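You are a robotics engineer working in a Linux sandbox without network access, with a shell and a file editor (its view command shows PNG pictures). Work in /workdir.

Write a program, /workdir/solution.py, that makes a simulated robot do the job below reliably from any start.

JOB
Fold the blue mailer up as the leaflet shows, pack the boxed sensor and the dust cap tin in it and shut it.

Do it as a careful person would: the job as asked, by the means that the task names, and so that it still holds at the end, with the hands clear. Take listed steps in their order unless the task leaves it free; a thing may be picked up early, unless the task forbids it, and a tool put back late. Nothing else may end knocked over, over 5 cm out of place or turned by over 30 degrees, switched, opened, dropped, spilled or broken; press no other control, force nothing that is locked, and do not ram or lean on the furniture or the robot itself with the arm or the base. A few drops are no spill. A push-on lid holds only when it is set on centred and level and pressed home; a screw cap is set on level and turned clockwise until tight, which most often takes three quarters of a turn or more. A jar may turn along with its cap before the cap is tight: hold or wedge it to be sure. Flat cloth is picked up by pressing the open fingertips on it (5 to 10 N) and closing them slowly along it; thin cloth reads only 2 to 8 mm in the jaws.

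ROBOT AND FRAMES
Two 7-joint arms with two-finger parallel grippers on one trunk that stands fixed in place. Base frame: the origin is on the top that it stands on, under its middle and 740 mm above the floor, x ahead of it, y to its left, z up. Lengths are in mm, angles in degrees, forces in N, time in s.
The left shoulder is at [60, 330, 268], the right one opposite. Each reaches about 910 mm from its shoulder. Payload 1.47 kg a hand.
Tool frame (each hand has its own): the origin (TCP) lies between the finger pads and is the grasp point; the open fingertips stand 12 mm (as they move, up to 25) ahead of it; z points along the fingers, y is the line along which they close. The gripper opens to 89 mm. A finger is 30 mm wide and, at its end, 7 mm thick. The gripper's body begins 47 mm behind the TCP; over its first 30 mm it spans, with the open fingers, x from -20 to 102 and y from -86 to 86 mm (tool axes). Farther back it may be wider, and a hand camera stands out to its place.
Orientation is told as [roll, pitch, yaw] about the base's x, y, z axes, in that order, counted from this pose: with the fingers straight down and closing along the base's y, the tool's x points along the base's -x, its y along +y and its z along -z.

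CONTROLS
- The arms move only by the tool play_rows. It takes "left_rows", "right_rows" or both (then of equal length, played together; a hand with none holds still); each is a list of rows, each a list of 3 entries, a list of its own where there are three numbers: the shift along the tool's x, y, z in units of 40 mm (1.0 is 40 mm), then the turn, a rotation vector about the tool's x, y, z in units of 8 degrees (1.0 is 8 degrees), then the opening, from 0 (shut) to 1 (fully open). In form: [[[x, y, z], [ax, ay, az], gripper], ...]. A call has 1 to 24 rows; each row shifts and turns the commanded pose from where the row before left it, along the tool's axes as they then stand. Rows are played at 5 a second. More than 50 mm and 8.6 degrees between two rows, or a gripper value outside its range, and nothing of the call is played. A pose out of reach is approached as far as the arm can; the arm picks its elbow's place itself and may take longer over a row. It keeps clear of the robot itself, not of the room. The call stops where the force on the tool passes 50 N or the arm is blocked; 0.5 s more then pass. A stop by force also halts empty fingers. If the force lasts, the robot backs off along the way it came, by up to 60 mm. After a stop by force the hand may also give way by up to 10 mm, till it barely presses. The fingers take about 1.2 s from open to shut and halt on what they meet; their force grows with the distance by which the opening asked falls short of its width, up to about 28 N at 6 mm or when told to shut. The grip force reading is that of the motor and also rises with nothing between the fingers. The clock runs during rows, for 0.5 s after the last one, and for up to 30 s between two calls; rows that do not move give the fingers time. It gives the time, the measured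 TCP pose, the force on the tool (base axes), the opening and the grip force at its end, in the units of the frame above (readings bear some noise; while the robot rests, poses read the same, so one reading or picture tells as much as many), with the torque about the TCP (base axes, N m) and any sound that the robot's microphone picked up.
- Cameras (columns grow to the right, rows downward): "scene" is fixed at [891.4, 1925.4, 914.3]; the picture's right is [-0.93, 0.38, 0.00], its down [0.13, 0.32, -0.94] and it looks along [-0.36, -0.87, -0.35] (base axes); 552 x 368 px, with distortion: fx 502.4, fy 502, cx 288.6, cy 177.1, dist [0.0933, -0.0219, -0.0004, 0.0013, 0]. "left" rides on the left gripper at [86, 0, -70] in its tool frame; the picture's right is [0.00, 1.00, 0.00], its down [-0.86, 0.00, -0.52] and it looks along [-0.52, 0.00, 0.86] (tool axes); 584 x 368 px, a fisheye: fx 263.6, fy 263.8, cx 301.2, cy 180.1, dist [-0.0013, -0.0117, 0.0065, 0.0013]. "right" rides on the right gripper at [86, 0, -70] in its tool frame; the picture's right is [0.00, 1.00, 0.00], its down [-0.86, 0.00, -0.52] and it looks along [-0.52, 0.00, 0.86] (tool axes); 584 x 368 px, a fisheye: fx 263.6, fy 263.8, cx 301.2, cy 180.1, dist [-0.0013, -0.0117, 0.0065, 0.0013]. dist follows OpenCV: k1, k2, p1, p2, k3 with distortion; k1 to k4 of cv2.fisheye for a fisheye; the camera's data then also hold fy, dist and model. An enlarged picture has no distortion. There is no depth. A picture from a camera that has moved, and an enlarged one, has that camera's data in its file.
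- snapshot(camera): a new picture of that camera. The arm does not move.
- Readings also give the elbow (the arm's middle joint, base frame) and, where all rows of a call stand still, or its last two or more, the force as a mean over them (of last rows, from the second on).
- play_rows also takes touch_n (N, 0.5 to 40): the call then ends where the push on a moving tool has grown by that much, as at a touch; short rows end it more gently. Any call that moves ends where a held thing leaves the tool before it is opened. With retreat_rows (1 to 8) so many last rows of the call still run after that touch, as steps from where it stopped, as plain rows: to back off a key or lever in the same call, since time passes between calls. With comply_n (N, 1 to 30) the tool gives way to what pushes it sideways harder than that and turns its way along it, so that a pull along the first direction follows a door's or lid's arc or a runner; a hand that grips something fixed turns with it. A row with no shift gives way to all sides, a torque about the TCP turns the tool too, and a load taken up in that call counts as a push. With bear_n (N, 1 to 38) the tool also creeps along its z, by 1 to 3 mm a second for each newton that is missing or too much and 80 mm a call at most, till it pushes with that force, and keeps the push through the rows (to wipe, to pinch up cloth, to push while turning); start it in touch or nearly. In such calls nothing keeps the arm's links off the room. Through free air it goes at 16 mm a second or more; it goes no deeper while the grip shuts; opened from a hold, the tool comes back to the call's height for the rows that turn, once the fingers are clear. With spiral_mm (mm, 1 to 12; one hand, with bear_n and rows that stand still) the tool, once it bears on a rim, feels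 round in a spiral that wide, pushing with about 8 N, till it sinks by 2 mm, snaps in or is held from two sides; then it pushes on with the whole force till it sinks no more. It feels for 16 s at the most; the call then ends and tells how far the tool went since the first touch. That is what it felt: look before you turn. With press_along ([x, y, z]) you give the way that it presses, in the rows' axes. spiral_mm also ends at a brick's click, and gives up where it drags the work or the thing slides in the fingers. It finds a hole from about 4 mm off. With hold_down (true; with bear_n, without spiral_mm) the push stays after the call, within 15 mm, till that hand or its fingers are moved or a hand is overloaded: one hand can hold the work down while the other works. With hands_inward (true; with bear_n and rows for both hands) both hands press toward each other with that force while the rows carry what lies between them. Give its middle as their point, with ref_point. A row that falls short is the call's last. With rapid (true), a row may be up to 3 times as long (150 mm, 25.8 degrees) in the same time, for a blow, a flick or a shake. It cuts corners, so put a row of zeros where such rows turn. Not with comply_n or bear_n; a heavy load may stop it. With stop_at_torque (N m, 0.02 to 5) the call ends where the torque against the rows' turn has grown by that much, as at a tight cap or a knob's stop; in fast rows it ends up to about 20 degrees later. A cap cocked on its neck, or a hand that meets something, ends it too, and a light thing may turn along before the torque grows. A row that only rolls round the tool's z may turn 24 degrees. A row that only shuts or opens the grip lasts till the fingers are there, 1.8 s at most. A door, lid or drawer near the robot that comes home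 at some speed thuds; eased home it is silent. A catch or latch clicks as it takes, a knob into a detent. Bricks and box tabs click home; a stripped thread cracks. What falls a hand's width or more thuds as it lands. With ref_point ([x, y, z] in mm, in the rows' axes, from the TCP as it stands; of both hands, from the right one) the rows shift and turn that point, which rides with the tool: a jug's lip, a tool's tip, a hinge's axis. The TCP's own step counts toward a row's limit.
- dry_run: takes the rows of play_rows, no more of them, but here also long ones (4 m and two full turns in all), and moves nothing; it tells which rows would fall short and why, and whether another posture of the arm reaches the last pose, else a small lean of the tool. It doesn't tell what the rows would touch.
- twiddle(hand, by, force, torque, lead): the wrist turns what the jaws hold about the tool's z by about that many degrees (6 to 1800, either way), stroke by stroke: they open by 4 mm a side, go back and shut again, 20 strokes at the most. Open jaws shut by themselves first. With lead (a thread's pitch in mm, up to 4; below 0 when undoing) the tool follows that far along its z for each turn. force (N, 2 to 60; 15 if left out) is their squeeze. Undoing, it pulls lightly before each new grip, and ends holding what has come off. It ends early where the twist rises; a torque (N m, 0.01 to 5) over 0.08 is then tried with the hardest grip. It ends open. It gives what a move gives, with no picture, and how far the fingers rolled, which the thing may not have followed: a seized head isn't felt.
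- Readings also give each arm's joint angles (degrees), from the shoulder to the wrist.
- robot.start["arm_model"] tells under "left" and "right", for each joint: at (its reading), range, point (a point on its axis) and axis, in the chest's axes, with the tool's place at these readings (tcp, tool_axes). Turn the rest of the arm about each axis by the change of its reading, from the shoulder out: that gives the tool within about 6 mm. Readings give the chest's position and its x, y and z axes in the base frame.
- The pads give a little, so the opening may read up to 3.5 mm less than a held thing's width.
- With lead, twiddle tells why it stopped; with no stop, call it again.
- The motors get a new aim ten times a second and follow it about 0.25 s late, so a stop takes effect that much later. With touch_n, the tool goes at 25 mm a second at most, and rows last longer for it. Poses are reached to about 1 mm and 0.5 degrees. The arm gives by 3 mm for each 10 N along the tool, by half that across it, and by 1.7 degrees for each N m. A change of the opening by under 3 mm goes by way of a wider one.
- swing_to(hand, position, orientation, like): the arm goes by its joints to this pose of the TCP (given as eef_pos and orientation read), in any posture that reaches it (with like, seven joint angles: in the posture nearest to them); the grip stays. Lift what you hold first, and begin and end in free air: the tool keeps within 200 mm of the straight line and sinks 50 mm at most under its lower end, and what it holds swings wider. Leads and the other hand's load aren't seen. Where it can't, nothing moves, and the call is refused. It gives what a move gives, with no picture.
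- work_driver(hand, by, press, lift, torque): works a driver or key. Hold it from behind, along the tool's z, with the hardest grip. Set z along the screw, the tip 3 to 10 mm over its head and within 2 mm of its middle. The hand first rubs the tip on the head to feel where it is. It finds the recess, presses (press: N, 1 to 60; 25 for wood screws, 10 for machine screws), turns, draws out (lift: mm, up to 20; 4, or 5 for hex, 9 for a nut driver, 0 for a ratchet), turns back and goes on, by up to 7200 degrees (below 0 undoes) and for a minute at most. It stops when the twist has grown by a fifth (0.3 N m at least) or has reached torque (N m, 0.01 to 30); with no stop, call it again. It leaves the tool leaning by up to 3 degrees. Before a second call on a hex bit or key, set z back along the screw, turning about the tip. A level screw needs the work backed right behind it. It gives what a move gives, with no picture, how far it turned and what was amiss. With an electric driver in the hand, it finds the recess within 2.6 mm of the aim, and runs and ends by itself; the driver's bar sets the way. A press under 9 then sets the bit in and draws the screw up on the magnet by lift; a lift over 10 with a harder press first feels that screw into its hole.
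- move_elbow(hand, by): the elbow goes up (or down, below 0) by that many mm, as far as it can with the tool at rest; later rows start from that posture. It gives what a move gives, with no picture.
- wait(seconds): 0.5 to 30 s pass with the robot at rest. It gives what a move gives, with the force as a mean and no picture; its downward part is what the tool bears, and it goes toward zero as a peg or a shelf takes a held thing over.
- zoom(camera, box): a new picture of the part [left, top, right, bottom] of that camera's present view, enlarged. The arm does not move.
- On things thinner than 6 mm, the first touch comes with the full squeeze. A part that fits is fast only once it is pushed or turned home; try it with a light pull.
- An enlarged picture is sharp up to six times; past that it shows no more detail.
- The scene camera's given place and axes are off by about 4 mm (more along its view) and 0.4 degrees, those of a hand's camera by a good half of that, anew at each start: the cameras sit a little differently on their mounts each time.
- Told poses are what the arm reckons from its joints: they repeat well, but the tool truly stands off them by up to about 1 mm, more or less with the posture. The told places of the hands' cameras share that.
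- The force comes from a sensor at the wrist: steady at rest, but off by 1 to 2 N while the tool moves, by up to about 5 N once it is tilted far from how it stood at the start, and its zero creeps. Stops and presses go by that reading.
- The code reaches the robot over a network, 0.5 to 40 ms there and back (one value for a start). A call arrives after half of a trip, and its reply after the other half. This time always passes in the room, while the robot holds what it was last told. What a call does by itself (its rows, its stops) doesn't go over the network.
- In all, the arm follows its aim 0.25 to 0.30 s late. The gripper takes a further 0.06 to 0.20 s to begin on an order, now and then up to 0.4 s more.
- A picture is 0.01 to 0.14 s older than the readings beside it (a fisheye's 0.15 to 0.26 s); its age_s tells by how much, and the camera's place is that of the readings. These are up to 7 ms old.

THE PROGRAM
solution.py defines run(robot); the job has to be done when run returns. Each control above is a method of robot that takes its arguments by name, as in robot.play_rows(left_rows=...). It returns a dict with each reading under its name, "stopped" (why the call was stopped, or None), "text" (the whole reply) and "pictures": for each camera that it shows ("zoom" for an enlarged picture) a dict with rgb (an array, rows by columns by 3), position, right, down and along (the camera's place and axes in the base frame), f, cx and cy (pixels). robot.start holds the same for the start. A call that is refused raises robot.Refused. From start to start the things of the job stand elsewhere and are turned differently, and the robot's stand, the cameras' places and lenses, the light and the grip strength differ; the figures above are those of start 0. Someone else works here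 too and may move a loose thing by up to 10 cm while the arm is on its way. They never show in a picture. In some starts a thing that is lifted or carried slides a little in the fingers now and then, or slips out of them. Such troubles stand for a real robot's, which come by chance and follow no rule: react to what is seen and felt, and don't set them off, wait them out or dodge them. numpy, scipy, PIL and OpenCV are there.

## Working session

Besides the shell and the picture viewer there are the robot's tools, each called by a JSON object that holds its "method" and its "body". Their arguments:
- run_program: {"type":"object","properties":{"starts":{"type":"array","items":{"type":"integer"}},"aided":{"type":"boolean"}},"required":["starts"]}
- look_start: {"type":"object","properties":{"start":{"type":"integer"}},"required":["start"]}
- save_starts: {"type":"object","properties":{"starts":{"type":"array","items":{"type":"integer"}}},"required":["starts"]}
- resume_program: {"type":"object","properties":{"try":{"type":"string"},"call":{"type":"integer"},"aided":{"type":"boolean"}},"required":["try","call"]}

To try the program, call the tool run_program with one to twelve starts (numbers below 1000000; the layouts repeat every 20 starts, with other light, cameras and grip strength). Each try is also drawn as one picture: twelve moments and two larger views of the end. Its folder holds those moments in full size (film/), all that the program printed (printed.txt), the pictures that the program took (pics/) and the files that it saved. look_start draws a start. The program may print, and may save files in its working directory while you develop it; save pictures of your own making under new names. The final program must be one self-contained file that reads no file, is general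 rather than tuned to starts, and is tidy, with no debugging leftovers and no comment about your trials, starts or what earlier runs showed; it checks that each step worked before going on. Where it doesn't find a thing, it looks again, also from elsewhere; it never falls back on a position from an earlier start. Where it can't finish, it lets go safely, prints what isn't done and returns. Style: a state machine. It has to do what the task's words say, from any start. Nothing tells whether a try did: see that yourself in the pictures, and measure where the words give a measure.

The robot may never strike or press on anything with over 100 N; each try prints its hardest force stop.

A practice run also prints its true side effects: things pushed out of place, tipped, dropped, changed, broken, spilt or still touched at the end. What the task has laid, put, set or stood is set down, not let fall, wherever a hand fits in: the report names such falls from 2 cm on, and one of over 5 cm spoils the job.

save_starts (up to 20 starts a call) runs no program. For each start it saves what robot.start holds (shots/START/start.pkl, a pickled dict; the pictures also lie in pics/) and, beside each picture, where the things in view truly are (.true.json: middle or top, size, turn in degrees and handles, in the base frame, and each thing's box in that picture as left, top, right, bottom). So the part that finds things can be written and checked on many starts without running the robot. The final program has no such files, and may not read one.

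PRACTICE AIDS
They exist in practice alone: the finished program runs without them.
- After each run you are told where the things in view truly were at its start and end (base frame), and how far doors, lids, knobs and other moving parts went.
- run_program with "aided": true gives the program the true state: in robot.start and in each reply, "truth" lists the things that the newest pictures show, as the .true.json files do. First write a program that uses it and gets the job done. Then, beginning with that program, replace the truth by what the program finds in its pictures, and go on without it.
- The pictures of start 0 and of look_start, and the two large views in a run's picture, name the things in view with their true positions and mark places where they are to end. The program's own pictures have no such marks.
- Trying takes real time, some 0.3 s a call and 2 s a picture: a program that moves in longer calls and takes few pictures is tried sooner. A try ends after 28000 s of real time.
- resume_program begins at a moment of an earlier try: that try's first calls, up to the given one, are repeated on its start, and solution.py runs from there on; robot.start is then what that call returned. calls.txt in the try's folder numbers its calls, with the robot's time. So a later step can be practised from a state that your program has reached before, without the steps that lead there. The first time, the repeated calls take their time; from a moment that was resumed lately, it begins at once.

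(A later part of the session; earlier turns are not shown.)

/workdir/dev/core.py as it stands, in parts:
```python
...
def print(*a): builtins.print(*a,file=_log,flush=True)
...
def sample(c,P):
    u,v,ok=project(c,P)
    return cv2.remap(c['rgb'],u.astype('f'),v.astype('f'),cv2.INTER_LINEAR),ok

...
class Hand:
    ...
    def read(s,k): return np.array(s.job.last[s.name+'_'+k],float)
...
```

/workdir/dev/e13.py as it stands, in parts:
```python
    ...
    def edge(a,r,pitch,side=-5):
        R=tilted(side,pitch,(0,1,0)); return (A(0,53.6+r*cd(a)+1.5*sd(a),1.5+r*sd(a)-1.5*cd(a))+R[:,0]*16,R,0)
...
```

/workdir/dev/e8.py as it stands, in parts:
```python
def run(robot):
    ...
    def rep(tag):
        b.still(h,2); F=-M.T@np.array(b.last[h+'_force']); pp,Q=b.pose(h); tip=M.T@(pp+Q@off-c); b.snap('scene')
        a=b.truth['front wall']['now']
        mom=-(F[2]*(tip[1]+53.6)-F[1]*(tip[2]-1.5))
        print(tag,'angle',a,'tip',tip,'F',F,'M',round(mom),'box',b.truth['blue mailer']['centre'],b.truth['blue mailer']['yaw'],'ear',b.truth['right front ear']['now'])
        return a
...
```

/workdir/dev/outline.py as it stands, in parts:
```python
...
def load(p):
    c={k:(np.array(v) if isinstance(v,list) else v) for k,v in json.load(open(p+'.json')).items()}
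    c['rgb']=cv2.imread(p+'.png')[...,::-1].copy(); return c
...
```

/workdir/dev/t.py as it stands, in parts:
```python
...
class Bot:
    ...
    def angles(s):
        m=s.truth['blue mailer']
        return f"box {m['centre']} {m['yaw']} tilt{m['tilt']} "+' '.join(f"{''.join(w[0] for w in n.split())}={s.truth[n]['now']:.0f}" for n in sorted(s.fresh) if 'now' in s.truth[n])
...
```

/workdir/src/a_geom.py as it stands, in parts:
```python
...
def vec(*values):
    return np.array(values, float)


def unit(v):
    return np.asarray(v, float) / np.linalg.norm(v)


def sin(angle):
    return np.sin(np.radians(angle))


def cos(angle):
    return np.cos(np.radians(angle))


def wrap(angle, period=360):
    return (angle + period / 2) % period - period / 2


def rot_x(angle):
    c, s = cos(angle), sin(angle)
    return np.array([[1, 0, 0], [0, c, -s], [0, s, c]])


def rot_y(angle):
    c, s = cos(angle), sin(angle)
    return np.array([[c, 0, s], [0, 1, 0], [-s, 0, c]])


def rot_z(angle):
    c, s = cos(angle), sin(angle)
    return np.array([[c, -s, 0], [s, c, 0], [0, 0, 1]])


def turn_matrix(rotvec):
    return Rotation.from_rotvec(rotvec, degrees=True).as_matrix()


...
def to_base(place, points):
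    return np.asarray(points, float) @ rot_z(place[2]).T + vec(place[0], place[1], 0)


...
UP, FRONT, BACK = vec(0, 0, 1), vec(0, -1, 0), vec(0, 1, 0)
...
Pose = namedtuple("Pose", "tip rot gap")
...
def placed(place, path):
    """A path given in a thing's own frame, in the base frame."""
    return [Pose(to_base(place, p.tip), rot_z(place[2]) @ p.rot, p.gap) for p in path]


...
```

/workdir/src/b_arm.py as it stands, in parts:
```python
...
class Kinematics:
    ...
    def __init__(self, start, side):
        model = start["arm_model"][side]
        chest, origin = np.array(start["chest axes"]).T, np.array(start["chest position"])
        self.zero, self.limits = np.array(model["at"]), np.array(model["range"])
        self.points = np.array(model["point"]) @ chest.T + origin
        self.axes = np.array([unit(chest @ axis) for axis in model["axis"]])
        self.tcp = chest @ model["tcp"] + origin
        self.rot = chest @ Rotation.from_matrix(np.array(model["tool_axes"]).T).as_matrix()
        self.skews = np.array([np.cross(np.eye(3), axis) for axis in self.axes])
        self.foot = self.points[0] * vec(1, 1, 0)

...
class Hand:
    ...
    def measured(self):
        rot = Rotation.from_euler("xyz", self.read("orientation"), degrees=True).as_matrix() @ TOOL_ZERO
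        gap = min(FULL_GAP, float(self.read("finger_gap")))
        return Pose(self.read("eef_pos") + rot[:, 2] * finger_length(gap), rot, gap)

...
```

View /workdir/pics/a.png

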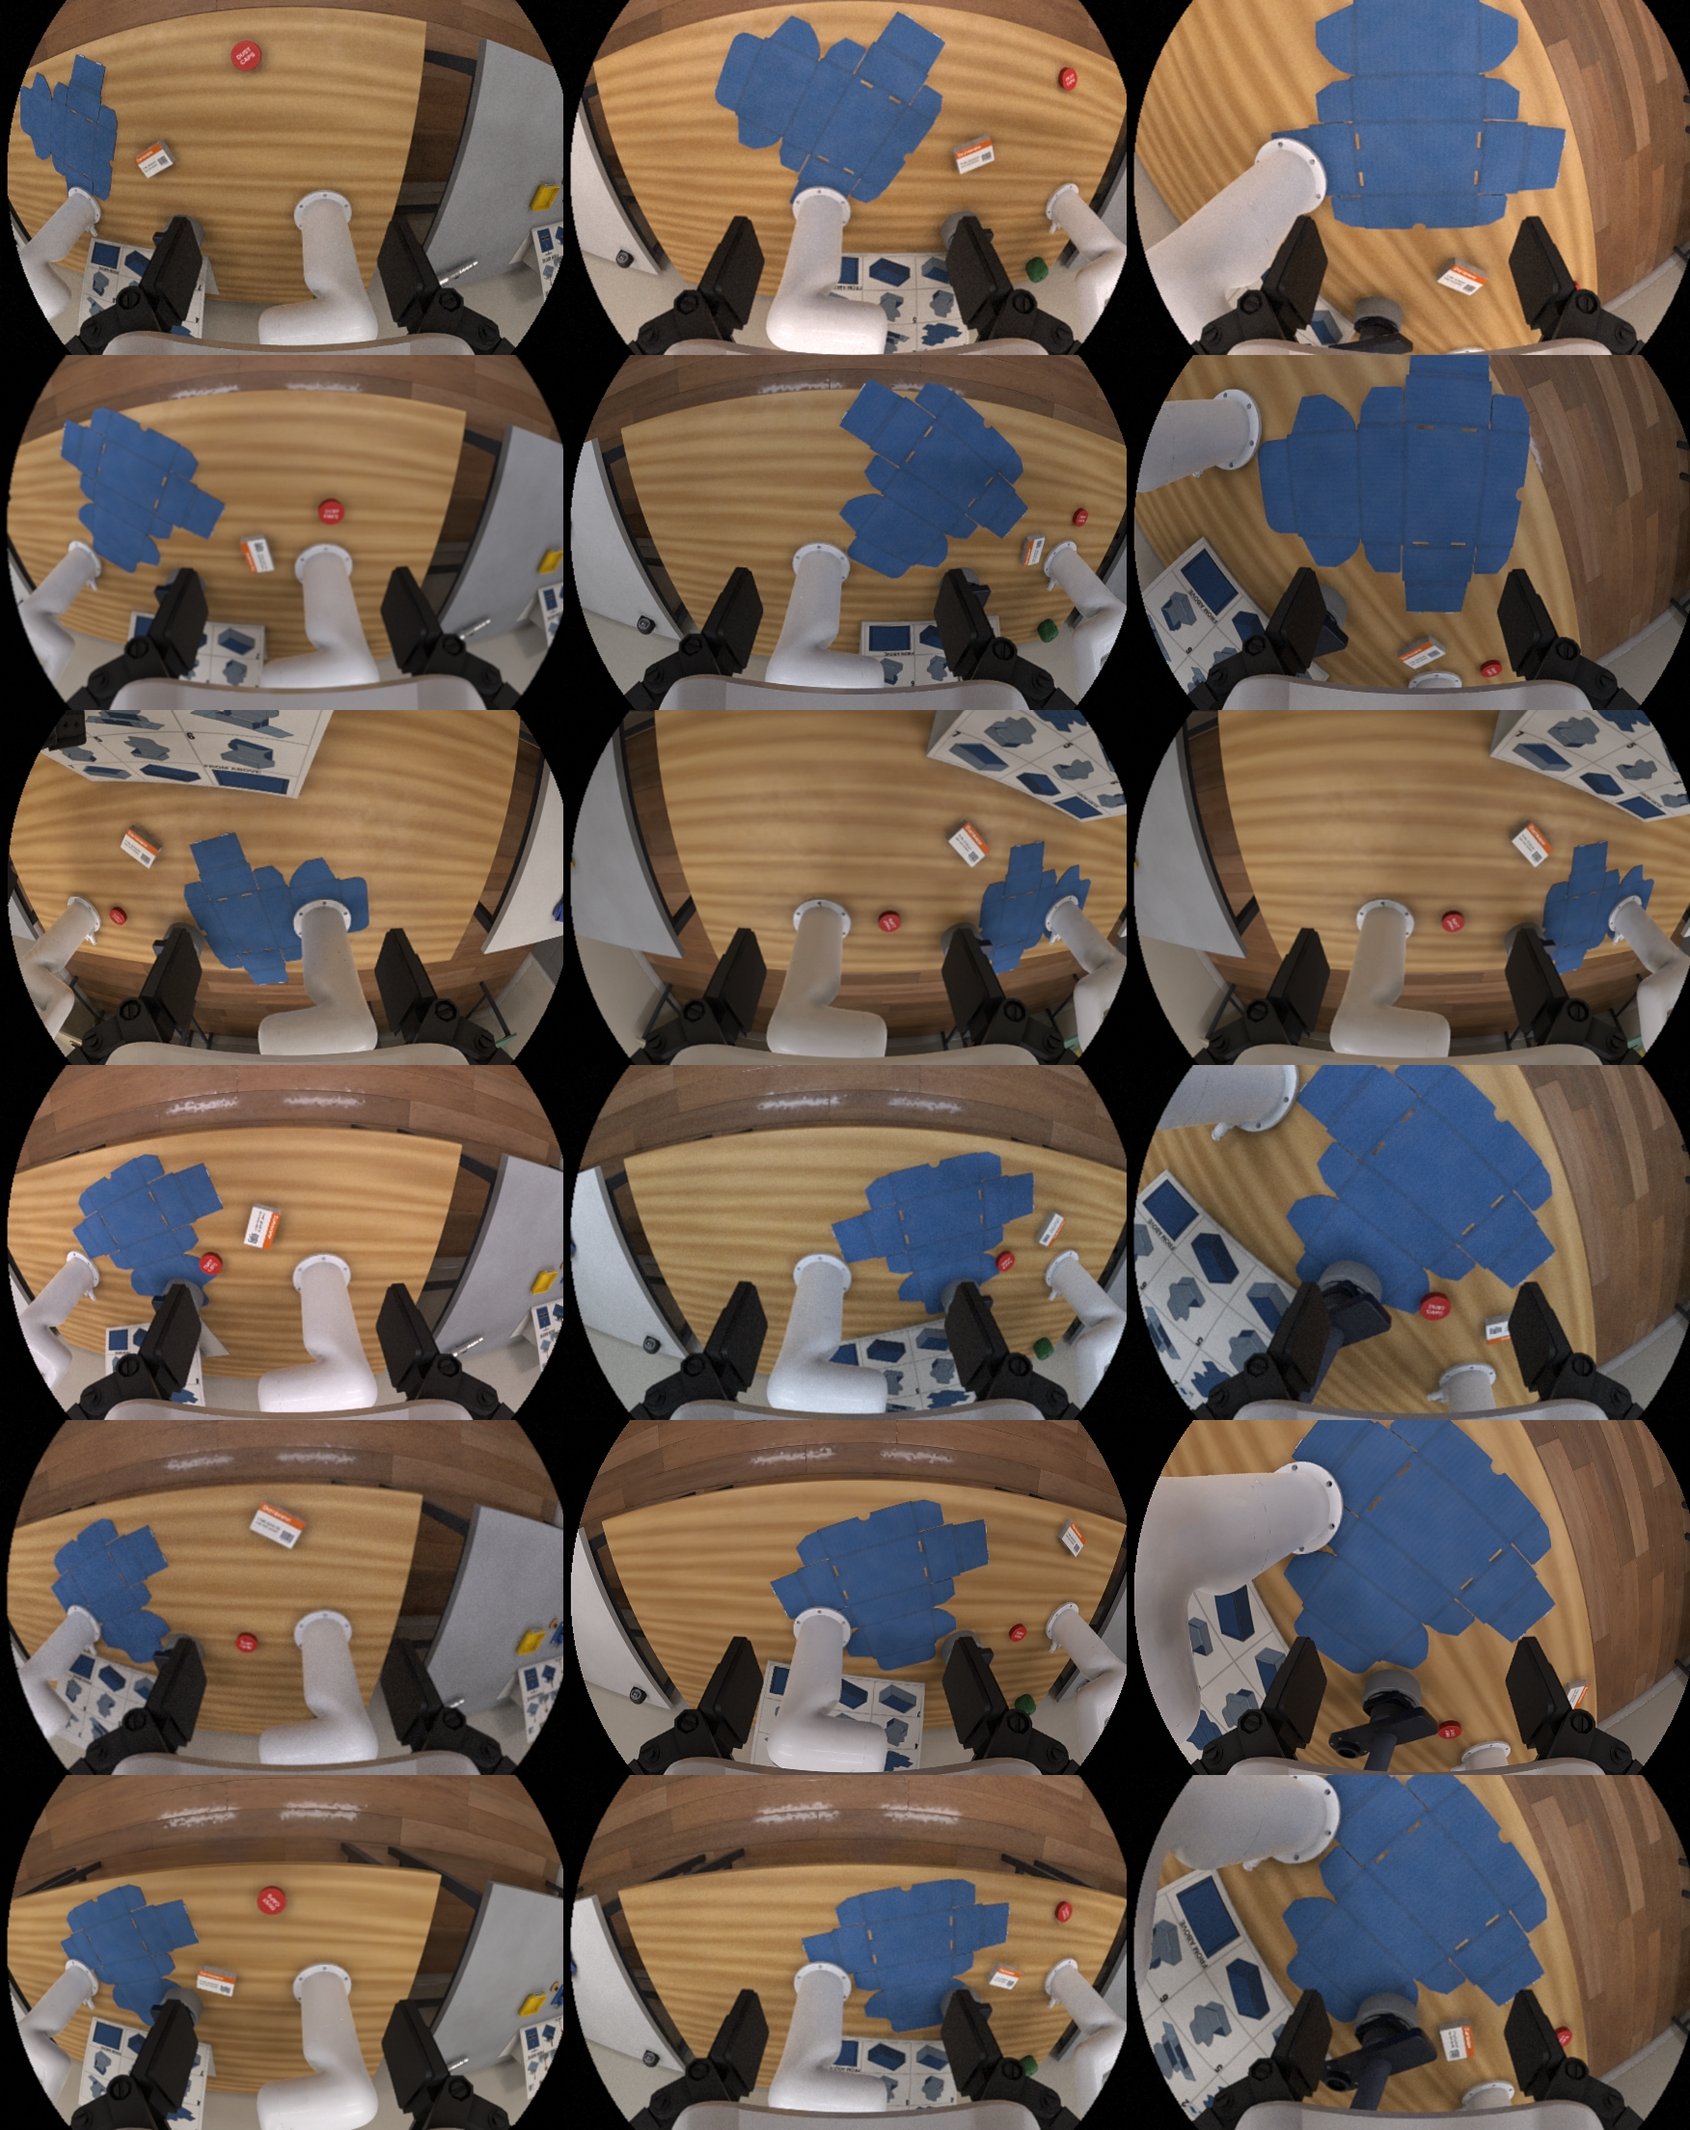

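View /workdir/pics/b.png

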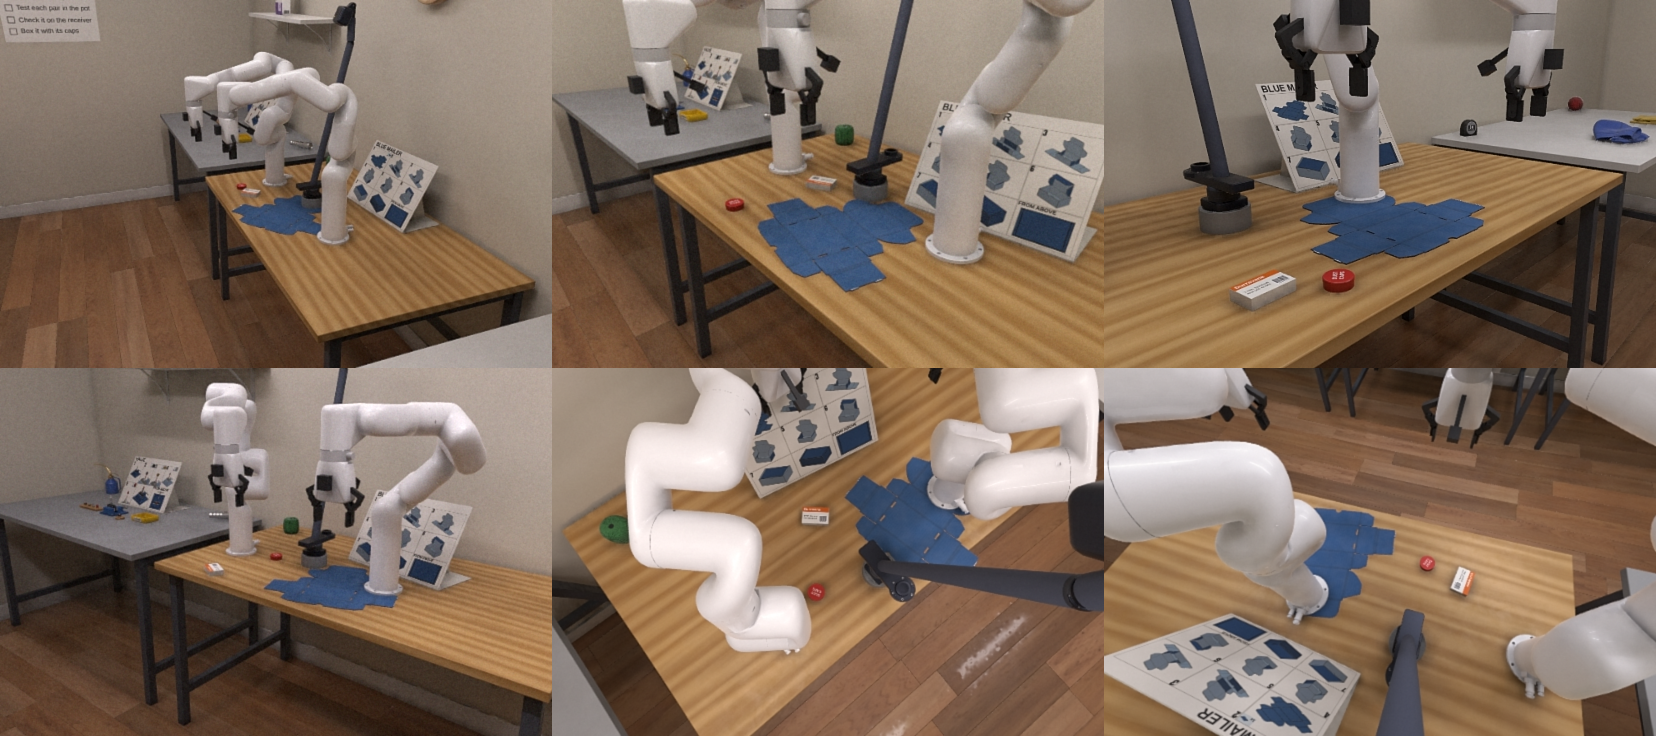

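```bash
cd /workdir && cat > /tmp/a.py <<'E'
import pickle,cv2,numpy as np
exec(open('src/a_geom.py').read())
exec(open('dev/core.py').read().split('import numpy as np, cv2')[1].split('def tcp_of')[0])
tiles=[]
for n in (1,4,5,7,10,13,14,15,17,19):
    out,T=pickle.load(open(f'runs/032_start{n}/views.pkl','rb'))
    pl=lambda k:(*T[k]['centre'][:2],T[k]['yaw'])
    for o in out[:2]:
        c=o[2]
        def col(P):
            im,ok=sample(c,np.array(P,float)[None]); m=np.median(im[0][ok[0]],0) if ok.any() else np.ones(3); return f'{m[0]:3.0f} {m[1]/m[0]:.2f} {m[2]/m[0]:.2f}'
        s=1 if o[1]=='left' else -1
        print(n,o[1][0],'table',col([(x,s*y,0) for x in range(150,300,9) for y in (370,380,390)]),'| floor',col([(540,s*y,0) for y in range(100,300,9)]),'| card',col(to_base(pl('blue mailer'),[(x,0,3) for x in range(-60,60,9)])),'| tin',col(to_base(pl('dust cap tin'),[(19*cos(a),19*sin(a),17) for a in range(0,360,30)])),'| wh',col(to_base(pl('boxed sensor'),[(x,y,20) for x in range(-35,35,5) for y in(-20,3)])),'| band',col(to_base(pl('boxed sensor'),[(x,19,20) for x in (-37,-35,35,37,33)])))
    g=np.stack(np.meshgrid(np.arange(-60,60,.7),np.arange(45,-45,-.7),[20.]),-1)[:,:,0]
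    tiles.append(np.vstack([sample(o[2],to_base(pl('boxed sensor'),g))[0] for o in (out[0],out[1],out[-1])]))
cv2.imwrite('pics/a.png',np.hstack(tiles)[...,::-1])
E
python3 /tmp/a.py
```

```text
1 r table 162 0.77 0.49 | floor   1 1.00 1.00 | card  54 1.46 2.15 | tin 174 0.33 0.31 | wh 200 0.95 0.92 | band 166 0.50 0.25
1 l table  69 1.35 1.87 | floor   1 1.00 1.00 | card  66 1.40 2.01 | tin 188 0.32 0.27 | wh 217 0.92 0.88 | band 192 0.45 0.16
4 r table 152 0.76 0.51 | floor   1 1.00 1.00 | card  56 1.49 2.28 | tin 156 0.29 0.27 | wh 194 0.96 0.96 | band 168 0.58 0.38
4 l table 138 0.78 0.52 | floor   1 1.00 1.00 | card  41 1.56 2.41 | tin 134 0.37 0.30 | wh 160 0.96 0.96 | band 134 0.61 0.46
5 r table 150 0.76 0.48 | floor   1 1.00 1.00 | card  50 1.48 2.14 | tin 151 0.29 0.26 | wh 196 0.92 0.86 | band 167 0.51 0.32
5 l table 188 0.76 0.47 | floor   1 1.00 1.00 | card  62 1.41 2.02 | tin 195 0.32 0.27 | wh 246 0.93 0.88 | band 200 0.47 0.20
7 r table 194 0.77 0.49 | floor   1 1.00 1.00 | card  68 1.44 2.06 | tin 197 0.32 0.28 | wh 255 0.99 0.97 | band 227 0.47 0.19
7 l table  56 1.41 2.00 | floor   1 1.00 1.00 | card  54 1.45 2.13 | tin 158 0.36 0.31 | wh 203 0.85 0.73 | band 134 0.57 0.30
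10 r table 168 0.78 0.58 | floor   1 1.00 1.00 | card  55 1.44 2.05 | tin 160 0.37 0.31 | wh 208 0.94 0.90 | band 185 0.49 0.30
10 l table 164 0.80 0.58 | floor   1 1.00 1.00 | card  48 1.52 2.24 | tin 146 0.40 0.35 | wh 195 0.97 0.96 | band 174 0.57 0.37
13 r table 191 0.76 0.52 | floor   1 1.00 1.00 | card  64 1.44 2.19 | tin 176 0.29 0.27 | wh 233 0.94 0.95 | band 207 0.47 0.18
13 l table 160 0.82 0.57 | floor   1 1.00 1.00 | card  48 1.62 2.56 | tin 140 0.32 0.33 | wh 184 1.02 1.06 | band 155 0.62 0.39
14 r table 167 0.80 0.51 | floor   1 1.00 1.00 | card  56 1.53 2.21 | tin 158 0.30 0.29 | wh 205 1.00 0.96 | band 176 0.57 0.30
14 l table 147 0.75 0.47 | floor   1 1.00 1.00 | card  50 1.48 2.16 | tin 140 0.30 0.27 | wh 168 0.74 0.61 | band 150 0.65 0.37
15 r table 159 0.77 0.52 | floor   1 1.00 1.00 | card  57 1.47 2.20 | tin 150 0.27 0.24 | wh 201 0.96 0.98 | band 189 0.48 0.22
15 l table 146 0.74 0.59 | floor   1 1.00 1.00 | card  54 1.45 2.18 | tin 136 0.31 0.24 | wh 180 0.94 0.92 | band 158 0.53 0.26
17 r table 171 0.77 0.50 | floor   1 1.00 1.00 | card  56 1.47 2.18 | tin 169 0.30 0.27 | wh 208 0.96 0.93 | band 178 0.50 0.28
17 l table 175 0.78 0.52 | floor   1 1.00 1.00 | card  57 1.48 2.22 | tin 164 0.33 0.28 | wh 221 0.97 0.96 | band 187 0.58 0.31
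19 r table 151 0.79 0.55 | floor   1 1.00 1.00 | card  46 1.48 2.17 | tin 144 0.37 0.33 | wh 178 0.96 0.92 | band 151 0.60 0.34
19 l table 174 0.80 0.56 | floor   1 1.00 1.00 | card  54 1.50 2.17 | tin 171 0.37 0.34 | wh 217 0.97 0.94 | band 194 0.50 0.25
```

View /workdir/pics/a.png

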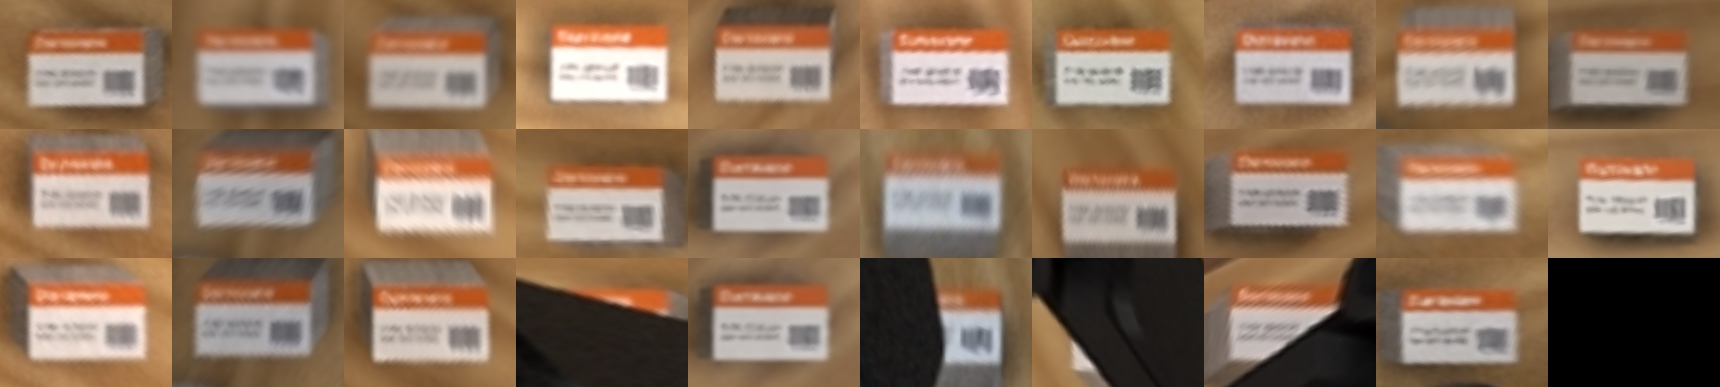

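```bash
cd /workdir/src && cat > c_vision.py <<'E'
# ---------------------------------------------------------------- the things

CARD = 3.0
WALL = 60.7          # height of the front and back walls
HALF_DEPTH = 53.6    # from the middle of the floor to their creases
HALF_WIDTH = 88.3    # from the middle of the floor to the side walls' creases
LID_DEPTH = 103.7

# A panel hangs on its parent by a crease through `point` and folds up about `axis`.
Panel = namedtuple("Panel", "parent point axis outline")


def cutting_pattern():
    """The blank's panels by name; a name that ends in + or - lies on that side of x."""
    def both_sides(half):
        return half + [(-x, y) for x, y in reversed(half)]

    def mirrored(outline, sx, sy=1):
        return [(sx * x, sy * y) for x, y in outline]

    def strip(x0, y0, x1, y1):
        return [(x0, -y0), (x1, -y1), (x1, y1), (x0, y0)]

    rim = HALF_DEPTH + WALL
    ridge = rim + LID_DEPTH
    notch = [(11 * cos(a), 10 * sin(a) - rim) for a in (0, 35, 70)]
    corner = [(48.5 + 22 * cos(a), 249 + 22 * sin(a)) for a in (0, 22, 45, 68, 90)]
    ear = [(85, 56.5), (130, 56.5), (133.5, 60), (133.5, 97), (109, 111.5), (85, 113)]
    wing = [(77, 116), (95, 122), (110, 137), (122, 153), (128, 161), (128, 192), (77, 210)]
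    panels = {
        "floor": Panel(None, None, None, strip(-HALF_WIDTH, HALF_DEPTH, HALF_WIDTH, HALF_DEPTH)),
        "front": Panel("floor", -HALF_DEPTH, "-x", both_sides([(85, -HALF_DEPTH), (85, -rim)] + notch)),
        "back": Panel("floor", HALF_DEPTH, "+x", both_sides([(85, HALF_DEPTH), (85, rim)])),
        "lid": Panel("back", rim, "+x", both_sides([(76, rim), (76, ridge)])),
        "tuck": Panel("lid", ridge, "+x", both_sides([(70.5, ridge)] + corner))}
    for s, sign, axis in ((1, "+", "-y"), (-1, "-", "+y")):
        for name, parent, x, outline in (
                ("front ear", "front", 85, mirrored(ear, 1, -1)),
                ("back ear", "back", 85, ear),
                ("outer", "floor", HALF_WIDTH, strip(HALF_WIDTH, 55, 149.4, 55)),
                ("top", "outer" + sign, 149.4, strip(149.4, 50.5, 156.2, 50.5)),
                ("inner", "top" + sign, 156.2, strip(156.2, 50.5, 213.5, 47.5)),
                ("wing", "lid", 77, wing)):
            panels[name + sign] = Panel(parent, s * x, axis, mirrored(outline, s))
    return panels


PANELS = cutting_pattern()
CREASES = list(PANELS)[1:]


def outline_samples():
    """Points along all outlines, with their directions and the numbers of their panels."""
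    points, directions, owners = [], [], []
    for number, panel in enumerate(PANELS.values()):
        corners = np.array([(x, y, CARD / 2) for x, y in panel.outline])
        if np.cross(corners, np.roll(corners, -1, 0))[:, 2].sum() < 0:
            corners = corners[::-1]
        for a, b in zip(corners, np.roll(corners, -1, 0)):
            count = int(np.linalg.norm(b - a) / 7) + 1
            points += [a + (b - a) * t for t in np.r_[0, (np.arange(count) + 0.5) / count]]
            directions += [0 * a] + [unit(b - a)] * count
            owners += [number] * (count + 1)
    return np.array(points), np.array(directions), np.array(owners)


OUTLINE, OUTLINE_WAY, OUTLINE_PANEL = outline_samples()


def panel_frames(shape):
    """Each panel's turn and shift; shape is the mailer's place followed by its crease angles."""
    frames = {"floor": (rot_z(shape[2]), vec(shape[0], shape[1], 0))}
    for name, angle in zip(CREASES, shape[3:]):
        parent, point, axis, _ = PANELS[name]
        angle = angle if axis[0] == "+" else -angle
        fold, hinge = ((rot_x(angle), vec(0, point, CARD / 2)) if axis[1] == "x"
                       else (rot_y(angle), vec(point, 0, CARD / 2)))
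        rot, shift = frames[parent]
        frames[name] = rot @ fold, shift + rot @ (hinge - fold @ hinge)
    return [np.array(part) for part in zip(*frames.values())]


def on_panels(shape, points, owners):
    rots, shifts = panel_frames(shape)
    return np.einsum("nij,nj->ni", rots[owners], points) + shifts[owners]


class Mailer:
    """What is known of the mailer: its place and crease angles, and how unsure each angle is."""

    def __init__(self, place):
        self.shape = np.r_[place, np.zeros(len(CREASES))]
        self.slack = np.zeros(len(CREASES))

    @property
    def place(self):
        return self.shape[:3].copy()

    def __getitem__(self, crease):
        return self.shape[3 + CREASES.index(crease)]

    def expect(self, crease, angle, slack):
        self.shape[3 + CREASES.index(crease)], self.slack[CREASES.index(crease)] = angle, slack

    def outline(self, place=None):
        shape = self.shape if place is None else np.r_[place, self.shape[3:]]
        return on_panels(shape, OUTLINE, OUTLINE_PANEL)

    def path(self, poses):
        return placed(self.place, poses)


Item = namedtuple("Item", "name width height outline")
SENSOR = Item("boxed sensor", 52, 20, [(-40, -26), (40, -26), (40, 26), (-40, 26)])
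TIN = Item("dust cap tin", 50, 17, [(25 * cos(a), 25 * sin(a)) for a in range(0, 360, 15)])
SENSOR_BAND = [(-40, 11), (40, 11), (40, 26), (-40, 26)]
SENSOR_LABEL = [(-40, -26), (40, -26), (40, 11), (-40, 11)]


# ---------------------------------------------------------------- seeing

def ramp(value, zero, one):
    return np.clip((value - zero) / (one - zero), 0, 1)


class View:
    """A hand camera's picture, as maps of how much each pixel looks like each material."""

    def __init__(self, hand, picture):
        self.hand, self.picture, self.tool = hand, picture, hand.measured.rot
        self.axes = np.column_stack([picture[key] for key in ("right", "down", "along")])
        red, green, blue = cv2.split(cv2.GaussianBlur(picture["rgb"].astype("f"), (0, 0), 0.7) + 6)
        g, b = green / red, blue / red
        lit = ramp(red, 50, 70)
        card = ramp(b, 1.3, 1.6) * ramp(g, 1.12, 1.27)
        warm = ramp(b, 0.8, 0.68) * lit
        tin = ramp(g, 0.62, 0.48) * ramp(blue / green, 0.68, 0.8) * lit
        band = ramp(g, 0.7, 0.6) * ramp(blue / green, 0.8, 0.68) * lit
        white = ramp(b, 0.62, 0.82) * ramp(b, 1.5, 1.2) * lit
        self.blueness = blue - red
        self.maps = {"card": card - warm, "tin": tin, "band": band, "white": white,
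                     "carton": np.minimum(white + band, 1),
                     "table": warm * ramp(g, 0.69, 0.73) * ramp(blue / green, 0.83, 0.77)}

    def eye(self):
        return self.picture["position"] + self.tool @ self.hand.mount_error[:3]

    def project(self, points):
        """Pixel places of base-frame points."""
        axes = turn_matrix(self.tool @ self.hand.mount_error[3:]) @ self.axes
        x, y, z = np.moveaxis((points - self.eye()) @ axes, -1, 0)
        radius = np.hypot(x, y) + 1e-9
        angle = np.minimum(np.arctan2(radius, z), 1.5)
        scale = angle * np.polyval([*self.picture["dist"][::-1], 1], angle ** 2) / radius
        return np.stack([self.picture["f"] * x * scale + self.picture["cx"],
                         self.picture["fy"] * y * scale + self.picture["cy"]], -1)

    def cover(self, polygons):
        mask = np.zeros(self.blueness.shape, np.uint8)
        for polygon in polygons:
            cv2.fillPoly(mask, [np.round(polygon * 16).astype(np.int32)], 1, shift=4)
        return mask

    def total(self, material, mask):
        return cv2.mean(self.maps[material], mask)[0] * cv2.countNonZero(mask)

    def silhouette(self, shape):
        faces = [self.project(on_panels(shape, OUTLINE + UP * z, OUTLINE_PANEL))
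                 for z in (-CARD / 2, CARD / 2)]
        return self.cover(face[OUTLINE_PANEL == n] for face in faces for n in range(len(PANELS)))


def read_pixels(image, pixels):
    return cv2.remap(image, pixels.astype("f"), None, cv2.INTER_LINEAR)


class TableMap:
    """A grid over the table, on which the views are laid and shapes are sought."""

    CELL, CORNER, SIZE = 4.0, vec(-200, -660), (220, 350)

    def __init__(self, views):
        self.views = views
        self.cells = np.stack(np.meshgrid(*map(np.arange, self.SIZE)), -1) * self.CELL + self.CORNER

    def layers(self, material, z):
        points = np.dstack([self.cells, np.full(self.cells.shape[:2], z)])
        return np.array([read_pixels(v.maps[material], v.project(points)) for v in self.views])

    def overlap(self, layer, outlines, yaw):
        """For a shape laid with its origin on each cell, the mean of the layer under it."""
        corners = [np.array(o) @ rot_z(yaw)[:2, :2].T / self.CELL for o in outlines]
        reach = int(max(abs(c).max() for c in corners)) + 1
        stencil = np.zeros((2 * reach + 1,) * 2, "f")
        for c in corners:
            cv2.fillPoly(stencil, [np.round((c + reach) * 16).astype(np.int32)], 1, shift=4)
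        return cv2.filter2D(layer, -1, stencil / stencil.sum(), borderType=cv2.BORDER_CONSTANT)

    def peak(self, score_at, yaws):
        scores = np.array([score_at(yaw) for yaw in yaws])
        k, row, column = np.unravel_index(scores.argmax(), scores.shape)
        return np.r_[self.cells[row, column], yaws[k]], scores.max()

    def seek_blank(self):
        card = self.layers("card", CARD).mean(0)
        outlines = [panel.outline for panel in PANELS.values()]
        return self.peak(lambda yaw: self.overlap(card, outlines, yaw), range(0, 360, 6))

    def seek_item(self, item):
        if item is TIN:
            red = self.layers("tin", TIN.height).max(0)
            around = np.array(TIN.outline) * 2.2
            return self.peak(lambda yaw: self.overlap(red, [TIN.outline], yaw)
                             - 0.5 * self.overlap(red, [around], yaw), [0])
        pairs = list(zip(self.layers("band", SENSOR.height), self.layers("white", SENSOR.height)))
        return self.peak(lambda yaw: np.max([np.sqrt(abs(self.overlap(band, [SENSOR_BAND], yaw)
                                                         * self.overlap(white, [SENSOR_LABEL], yaw)))
                                             for band, white in pairs], 0), range(0, 360, 10))


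def climb(score, start, steps, halvings):
    """Pattern search for the greatest score."""
    point, best = np.array(start, float), score(start)
    for scale in 0.5 ** np.arange(halvings + 1):
        for _ in range(6):
            before = best
            for step in np.diag(steps * scale)[steps > 0]:
                for trial in (point + step, point - step):
                    value = score(trial)
                    if value > best:
                        point, best = trial, value
                        break
            if best == before:
                break
    return point, best


def fit_item(view, item, guess, foot=0.0):
    """The item's place, and the share of its outline that has its colour."""
    def solid(place, outline, heights):
        points = to_base(place, [(x, y, foot + z) for x, y in outline for z in heights])
        return view.cover([cv2.convexHull(view.project(points).astype("f"))[:, 0]])

    def parts(place):
        body = solid(place, item.outline, (0, item.height))
        if item is TIN:
            return [("tin", body)]
        return [("carton", body), ("band", solid(place, SENSOR_BAND, (item.height,)))]

    def score(place):
        return sum(view.total(kind, mask) - 0.45 * cv2.countNonZero(mask) for kind, mask in parts(place))

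    place, _ = climb(score, guess, vec(6, 6, 0 if item is TIN else 8), 4)
    return place, min(cv2.mean(view.maps[kind], mask)[0] for kind, mask in parts(place))


def silhouette_edges(view, shape, reach):
    """Outline points on the silhouette, and where the picture has the card's edge near them."""
    rots = panel_frames(shape)[0][OUTLINE_PANEL]
    sight = np.einsum("nji,nj->ni", rots, view.eye() - on_panels(shape, OUTLINE, OUTLINE_PANEL))
    cut_seen = np.sign((np.cross(OUTLINE_WAY, UP) * sight).sum(1))
    local = OUTLINE - UP * (cut_seen * np.sign(sight[:, 2]) * CARD / 2)[:, None]
    pixels = view.project(on_panels(shape, local, OUTLINE_PANEL))
    way = view.project(on_panels(shape, local + OUTLINE_WAY, OUTLINE_PANEL)) - pixels
    normals = way[:, ::-1] * vec(1, -1) / (np.linalg.norm(way, axis=1, keepdims=True) + 1e-9)

    def across(image, offsets):
        return read_pixels(image, pixels[:, None] + normals[:, None] * offsets[:, None])

    covered = across(view.silhouette(shape).astype("f"), vec(-4, -2, 2.5, 5))
    outward = covered[:, :2].mean(1) - covered[:, 2:].mean(1)
    normals *= np.sign(outward)[:, None]
    offsets = np.arange(-reach - 3, reach + 3.1, 0.5)
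    blueness, card = across(view.blueness, offsets), across(view.maps["card"], offsets)
    fall = blueness[:, :-4] - blueness[:, 4:]
    valid = (card[:, :-12] > 0.6) & (card[:, 12:] < -0.4)
    best = np.argmax(fall[:, 4:-4] * valid * (1 - 0.3 * abs(offsets[6:-6]) / reach), 1)
    window = best[:, None] + np.arange(9)
    weights = np.maximum(np.take_along_axis(fall, window, 1), 0) ** 2 + 1e-6
    found = (weights * offsets[2:-2][window]).sum(1) / weights.sum(1)
    in_sight = (abs(outward) > 0.8) & ((abs(card) > 0.4).mean(1) > 0.7)
    keep = in_sight & valid.any(1)
    edges = pixels + normals * found[:, None]
    return local[keep], OUTLINE_PANEL[keep], edges[keep], normals[keep], in_sight.sum()


Fit = namedtuple("Fit", "shape doubt agreement")


def fit_mailer(views, shape, spread, hands=()):
    """Fits the shape to the views' edges, and with it the camera mounts of the given hands.

    spread is how unsure each entry of the shape was. The result tells how unsure they are now,
    and which share of the silhouette in sight lies on an edge.
    """
    prior = np.r_[shape, np.zeros(6 * len(hands))]
    spread = np.r_[spread, [2.3, 2.3, 2.3, 0.25, 0.25, 0.25] * len(hands)]
    free, count = np.flatnonzero(spread), len(shape)

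    def overlap(trial):
        unlikely = ((trial - shape)[spread[:count] > 0] / spread[:count][spread[:count] > 0]) ** 2
        return sum(v.total("card", v.silhouette(trial)) for v in views) - 10 * unlikely.sum()

    def misses(values):
        for i, hand in enumerate(hands):
            hand.mount_error = values[count + 6 * i:count + 6 * i + 6]
        return np.concatenate([((view.project(on_panels(values[:count], local, owners)) - edges)
                                * normals).sum(1)
                               for view, (local, owners, edges, normals, _) in zip(views, matches)])

    values = prior.copy()
    values[:3], _ = climb(lambda place: overlap(np.r_[place, shape[3:]]), shape[:3], spread[:3], 2)
    values[:count], _ = climb(overlap, values[:count], np.minimum(spread[:count], 6), 1)
    for reach in (8, 6, 4, 3, 3, 2):
        matches = [silhouette_edges(view, values[:count], reach) for view in views]
        for _ in range(2):
            nudged = np.array([misses(values + 0.01 * step) for step in np.eye(len(values))[free]])
            miss = misses(values)
            slope = (nudged - miss) / 0.01
            weights = 0.5 / (1 + (miss / (0.3 * reach)) ** 2) ** 2
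            covariance = np.linalg.inv((slope * weights) @ slope.T + np.diag(spread[free] ** -2))
            values[free] -= covariance @ (slope @ (weights * miss)
                                          + (values - prior)[free] / spread[free] ** 2)
    doubt = np.zeros(len(values))
    doubt[free] = np.sqrt(np.diag(covariance))
    in_sight = sum(match[-1] for match in matches)
    return Fit(values[:count], doubt[:count], (abs(misses(values)) < 1.3).sum() / (in_sight + 5))


E
cat > /workdir/dev/vt.py <<'E'
import pickle,time,types,os
os.chdir('/workdir')
for f in('a_geom','b_arm','c_vision'): exec(open(f'src/{f}.py').read())
np.set_printoptions(precision=1,suppress=True,linewidth=200)
class H:
    def __init__(s): s.mount_error=np.zeros(6)
def mk(hands,side,pic,rot):
    h=hands[side]; h.measured=Pose(None,rot,0); return View(h,pic)
def overlay(v,shape,k=1):
    im=cv2.resize(v.picture['rgb'],None,fx=k,fy=k,interpolation=cv2.INTER_CUBIC)
    for p in v.project(on_panels(shape,OUTLINE,OUTLINE_PANEL)): cv2.circle(im,tuple(((p+.5)*k-.5).round().astype(int).tolist()),0,(255,255,0),-1)
    for p in silhouette_edges(v,shape,2)[2]: cv2.circle(im,tuple(((p+.5)*k-.5).round().astype(int).tolist()),1,(0,255,0),-1)
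    return im
E
cat > /tmp/a.py <<'E'
exec(open('/workdir/dev/vt.py').read()); ims=[]
for n in (1,4,5,7,10,13,14,15,17,19):
    out,T=pickle.load(open(f'runs/032_start{n}/views.pkl','rb')); hs={'left':H(),'right':H()}
    pl=lambda k:vec(*T[k]['centre'][:2],T[k]['yaw']); d=lambda a,k:np.r_[(a-pl(k))[:2],wrap(a[2]-pl(k)[2])]
    V=[mk(hs,o[1],o[2],o[3]) for o in out]; t=time.time(); tm=TableMap(V[:2]); p,s=tm.seek_blank(); t1=time.time()-t
    m=Mailer(p); sp=np.r_[10,10,5,m.slack]
    f0=fit_mailer(V[:2],m.shape,sp); f1=fit_mailer(V[:2],m.shape,sp,list(hs.values())); t=time.time(); f2=fit_mailer(V,m.shape,sp,list(hs.values())); t2=time.time()-t
    print(n,len(V),f'{s:.2f}',*[f"{d(f.shape[:3],'blue mailer')} {f.agreement:.2f}" for f in(f0,f1,f2)],f2.doubt[:3],hs['left'].mount_error,hs['right'].mount_error,f'{t1:.1f} {t2:.1f}')
    for it in(SENSOR,TIN):
        t=time.time(); p,s=tm.seek_item(it); print('    ',it.name,d(p,it.name),f'{s:.2f}',*[f'{d(q,it.name)} {a:.2f}' for q,a in(fit_item(v,it,p) for v in V[:3])],f'{time.time()-t:.1f}')
    L=tm.layers('table',0).max(0); ims.append(cv2.cvtColor((L*255).astype('u1'),cv2.COLOR_GRAY2RGB)[::-1,::-1].transpose(1,0,2))
cv2.imwrite('pics/a.png',np.vstack([np.hstack(ims[:5]),np.hstack(ims[5:])])[...,::-1])
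E
python3 /tmp/a.py
```

```text
1 4 0.82 [ 3.6  0.6 -0.3] 0.61 [ 4.   0.4 -0.3] 0.98 [ 1.6  0.1 -0.2] 0.98 [0.3 0.2 0.2] [-3.  -0.9  5.8 -0.2 -0.3 -0.1] [ 1.2  1.1 -0.4  0.1  0.2  0.2] 0.2 0.3
     boxed sensor [ 2. -2.  5.] 0.66 [-0.2  1.   1.5] 0.67 [ 1.6 -2.8 -1. ] 0.63 [ 2.  -1.2  1. ] 0.61 0.4
     dust cap tin [ 3.  1. 56.] 0.79 [ 1.1  1.8 56. ] 0.77 [ -0.4 -12.5  56. ] 0.61 [ 3.  1. 56.] 0.00 0.0
4 4 0.88 [-3.1  0.2  0.1] 0.91 [-2.   0.5  0.2] 0.97 [-1.  -1.8  0.2] 0.98 [0.2 0.2 0.1] [-0.9  2.3 -1.5 -0.1  0.2 -0.2] [ 1.6  0.6 -0.9  0.   0.1  0.1] 0.2 0.4
     boxed sensor [ 3.  1. -1.] 0.64 [-1.5  0.6 -1. ] 0.61 [-3. -2.  3.] 0.32 [-1.5 -2.  -1. ] 0.62 0.4
     dust cap tin [ 1.  2. 92.] 0.82 [-0.5 -0.2 92. ] 0.72 [ 1. -4. 92.] 0.56 [ 1.  2. 92.] 0.00 0.0
5 4 0.88 [-0.8 -1.4 -1. ] 0.75 [ 1.5  0.1 -0.6] 0.97 [ 0.5 -1.2 -0.5] 0.98 [0.2 0.3 0.1] [-3.9  0.3  2.1 -0.   0.2  0.1] [ 1.4  0.2 -0.   0.   0.2 -0.1] 0.2 0.4
     boxed sensor [-1.  0.  3.] 0.61 [-0.6 -0.8  1. ] 0.61 [-1.   0.   0.5] 0.49 [-1.  0. -1.] 0.71 0.4
     dust cap tin [   0.    1. -170.] 0.77 [  -0.4   -2.  -170. ] 0.75 [  -1.5  -13.6 -170. ] 0.59 [   0.    1. -170.] 0.00 0.0
7 4 0.86 [ 5.1  1.6 -0.3] 0.71 [ 3.   2.5 -0.3] 0.98 [ 1.  -1.  -0.3] 0.98 [0.2 0.2 0.2] [-2.5  2.4  1.4 -0.  -0.2  0.1] [ 1.   2.7  1.4 -0.1  0.1  0.1] 0.2 0.4
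     boxed sensor [1. 5. 3.] 0.72 [-0.5  1.2 -1. ] 0.67 [ 0.6 -1.8 -1. ] 0.71 [1. 5. 3.] 0.00 0.4
     dust cap tin [  1.   2. 101.] 0.75 [ -1.2   7.2 101. ] 0.66 [  0.2  -6.2 101. ] 0.68 [  1.   2. 101.] 0.00 0.0
10 2 0.71 [ 2.8  0.1 -0.2] 0.96 [ 3.   0.7 -0.2] 0.96 [ 3.   0.7 -0.2] 0.96 [2.  2.2 0.2] [ 0.1 -0.1  0.3  0.  -0.1 -0. ] [-0.   0.1  0.7  0.1 -0.   0. ] 0.2 0.2
     boxed sensor [ 2. -2.  1.] 0.71 [2.8 1.  1. ] 0.66 [-0.2 -2.   2. ] 0.52 0.4
     dust cap tin [  7.   1. -28.] 0.81 [ -8.  10. -28.] 0.55 [ -1.2   1.  -28. ] 0.60 0.0
13 4 0.81 [1.6 0.1 0. ] 0.61 [0.8 1.4 0.3] 0.93 [1.1 0.8 0.3] 0.95 [0.2 0.3 0.1] [-2.3 -1.   2.4  0.1 -0.1 -0.2] [ 1.4  0.7  0.7 -0.2  0.2  0.1] 0.2 0.4
     boxed sensor [ 0.  0. -3.] 0.72 [-0.8  0.8 -1. ] 0.70 [0.8 0.  5. ] 0.16 [ 0.  0. -3.] 0.00 0.4
     dust cap tin [ 3.  4. 47.] 0.81 [-3.   1.8 47. ] 0.73 [ 0. -2. 47.] 0.68 [ 0.4 -1.2 47. ] 0.72 0.0
14 4 0.71 [3.7 2.2 0.4] 0.85 [0.2 1.9 0.3] 0.93 [-0.5  1.1  0.2] 0.92 [0.2 0.3 0.1] [ 1.2 -0.2 -1.6 -0.3 -0.4  0.1] [-0.6 -0.1 -0.8  0.1 -0.2 -0. ] 0.2 0.4
     boxed sensor [-1.  0. -7.] 0.73 [-1.8  1.5  0. ] 0.68 [-4. -3. -3.] 0.59 [-1.  0. -7.] 0.00 0.4
     dust cap tin [   1.    3. -115.] 0.83 [  -3.9    2.2 -115. ] 0.69 [  -3.1   -1.9 -115. ] 0.79 [  -1.2    0.8 -115. ] 0.79 0.0
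15 4 0.86 [ 3.9  0.9 -0.1] 0.66 [ 2.   0.8 -0.1] 0.96 [-0.9  0.2  0. ] 0.98 [0.2 0.3 0.2] [-3.2  0.7  5.1 -0.2 -0.3  0. ] [ 0.1 -0.4 -0.   0.1  0.1  0. ] 0.2 0.4
     boxed sensor [ 1.  0. -2.] 0.67 [-0.5  0.8  0. ] 0.50 [ 0.2 -3.   2. ] 0.63 [ 1.  0. -2.] 0.00 0.4
     dust cap tin [  4.   1. -71.] 0.84 [ -7.2   1.  -71. ] 0.67 [ -3.5  -5.8 -71. ] 0.59 [ 10.   1. -71.] 0.00 0.0
17 4 0.82 [ 0.6  1.7 -0.3] 0.75 [ 0.6  1.5 -0.3] 0.97 [-1.3 -1.  -0.3] 0.98 [0.2 0.3 0.1] [-0.5  0.1 -0.9 -0.1 -0.1 -0.2] [-2.6  1.9  1.7 -0.4 -0.1 -0.2] 0.2 0.4
     boxed sensor [-4. -2. -3.] 0.60 [-2.5 -1.2  1. ] 0.51 [-2.1 -0.9  1. ] 0.36 [-2.5 -1.2 -1. ] 0.49 0.4
     dust cap tin [  2.   0. -40.] 0.80 [ -1.   -2.2 -40. ] 0.74 [ -5.5 -11.2 -40. ] 0.59 [  2.   0. -40.] 0.00 0.0
19 4 0.79 [ 2.  -1.7 -0.3] 0.90 [ 1.8  0.3 -0.4] 0.98 [ 0.9 -1.2 -0.1] 0.98 [0.5 0.5 0.1] [-2.2  2.   1.6  0.1 -0.2 -0.3] [ 0.3  0.1  0.2  0.2 -0.2 -0.1] 0.2 0.4
     boxed sensor [-3. -4.  5.] 0.66 [-1.9  1.2  1. ] 0.56 [-1.5 -0.6  0.5] 0.56 [-3. -4.  5.] 0.00 0.4
     dust cap tin [ 1.  1. 85.] 0.75 [-2.  1. 85.] 0.66 [-2.  -0.1 85. ] 0.63 [ 1.  1. 85.] 0.00 0.0
```

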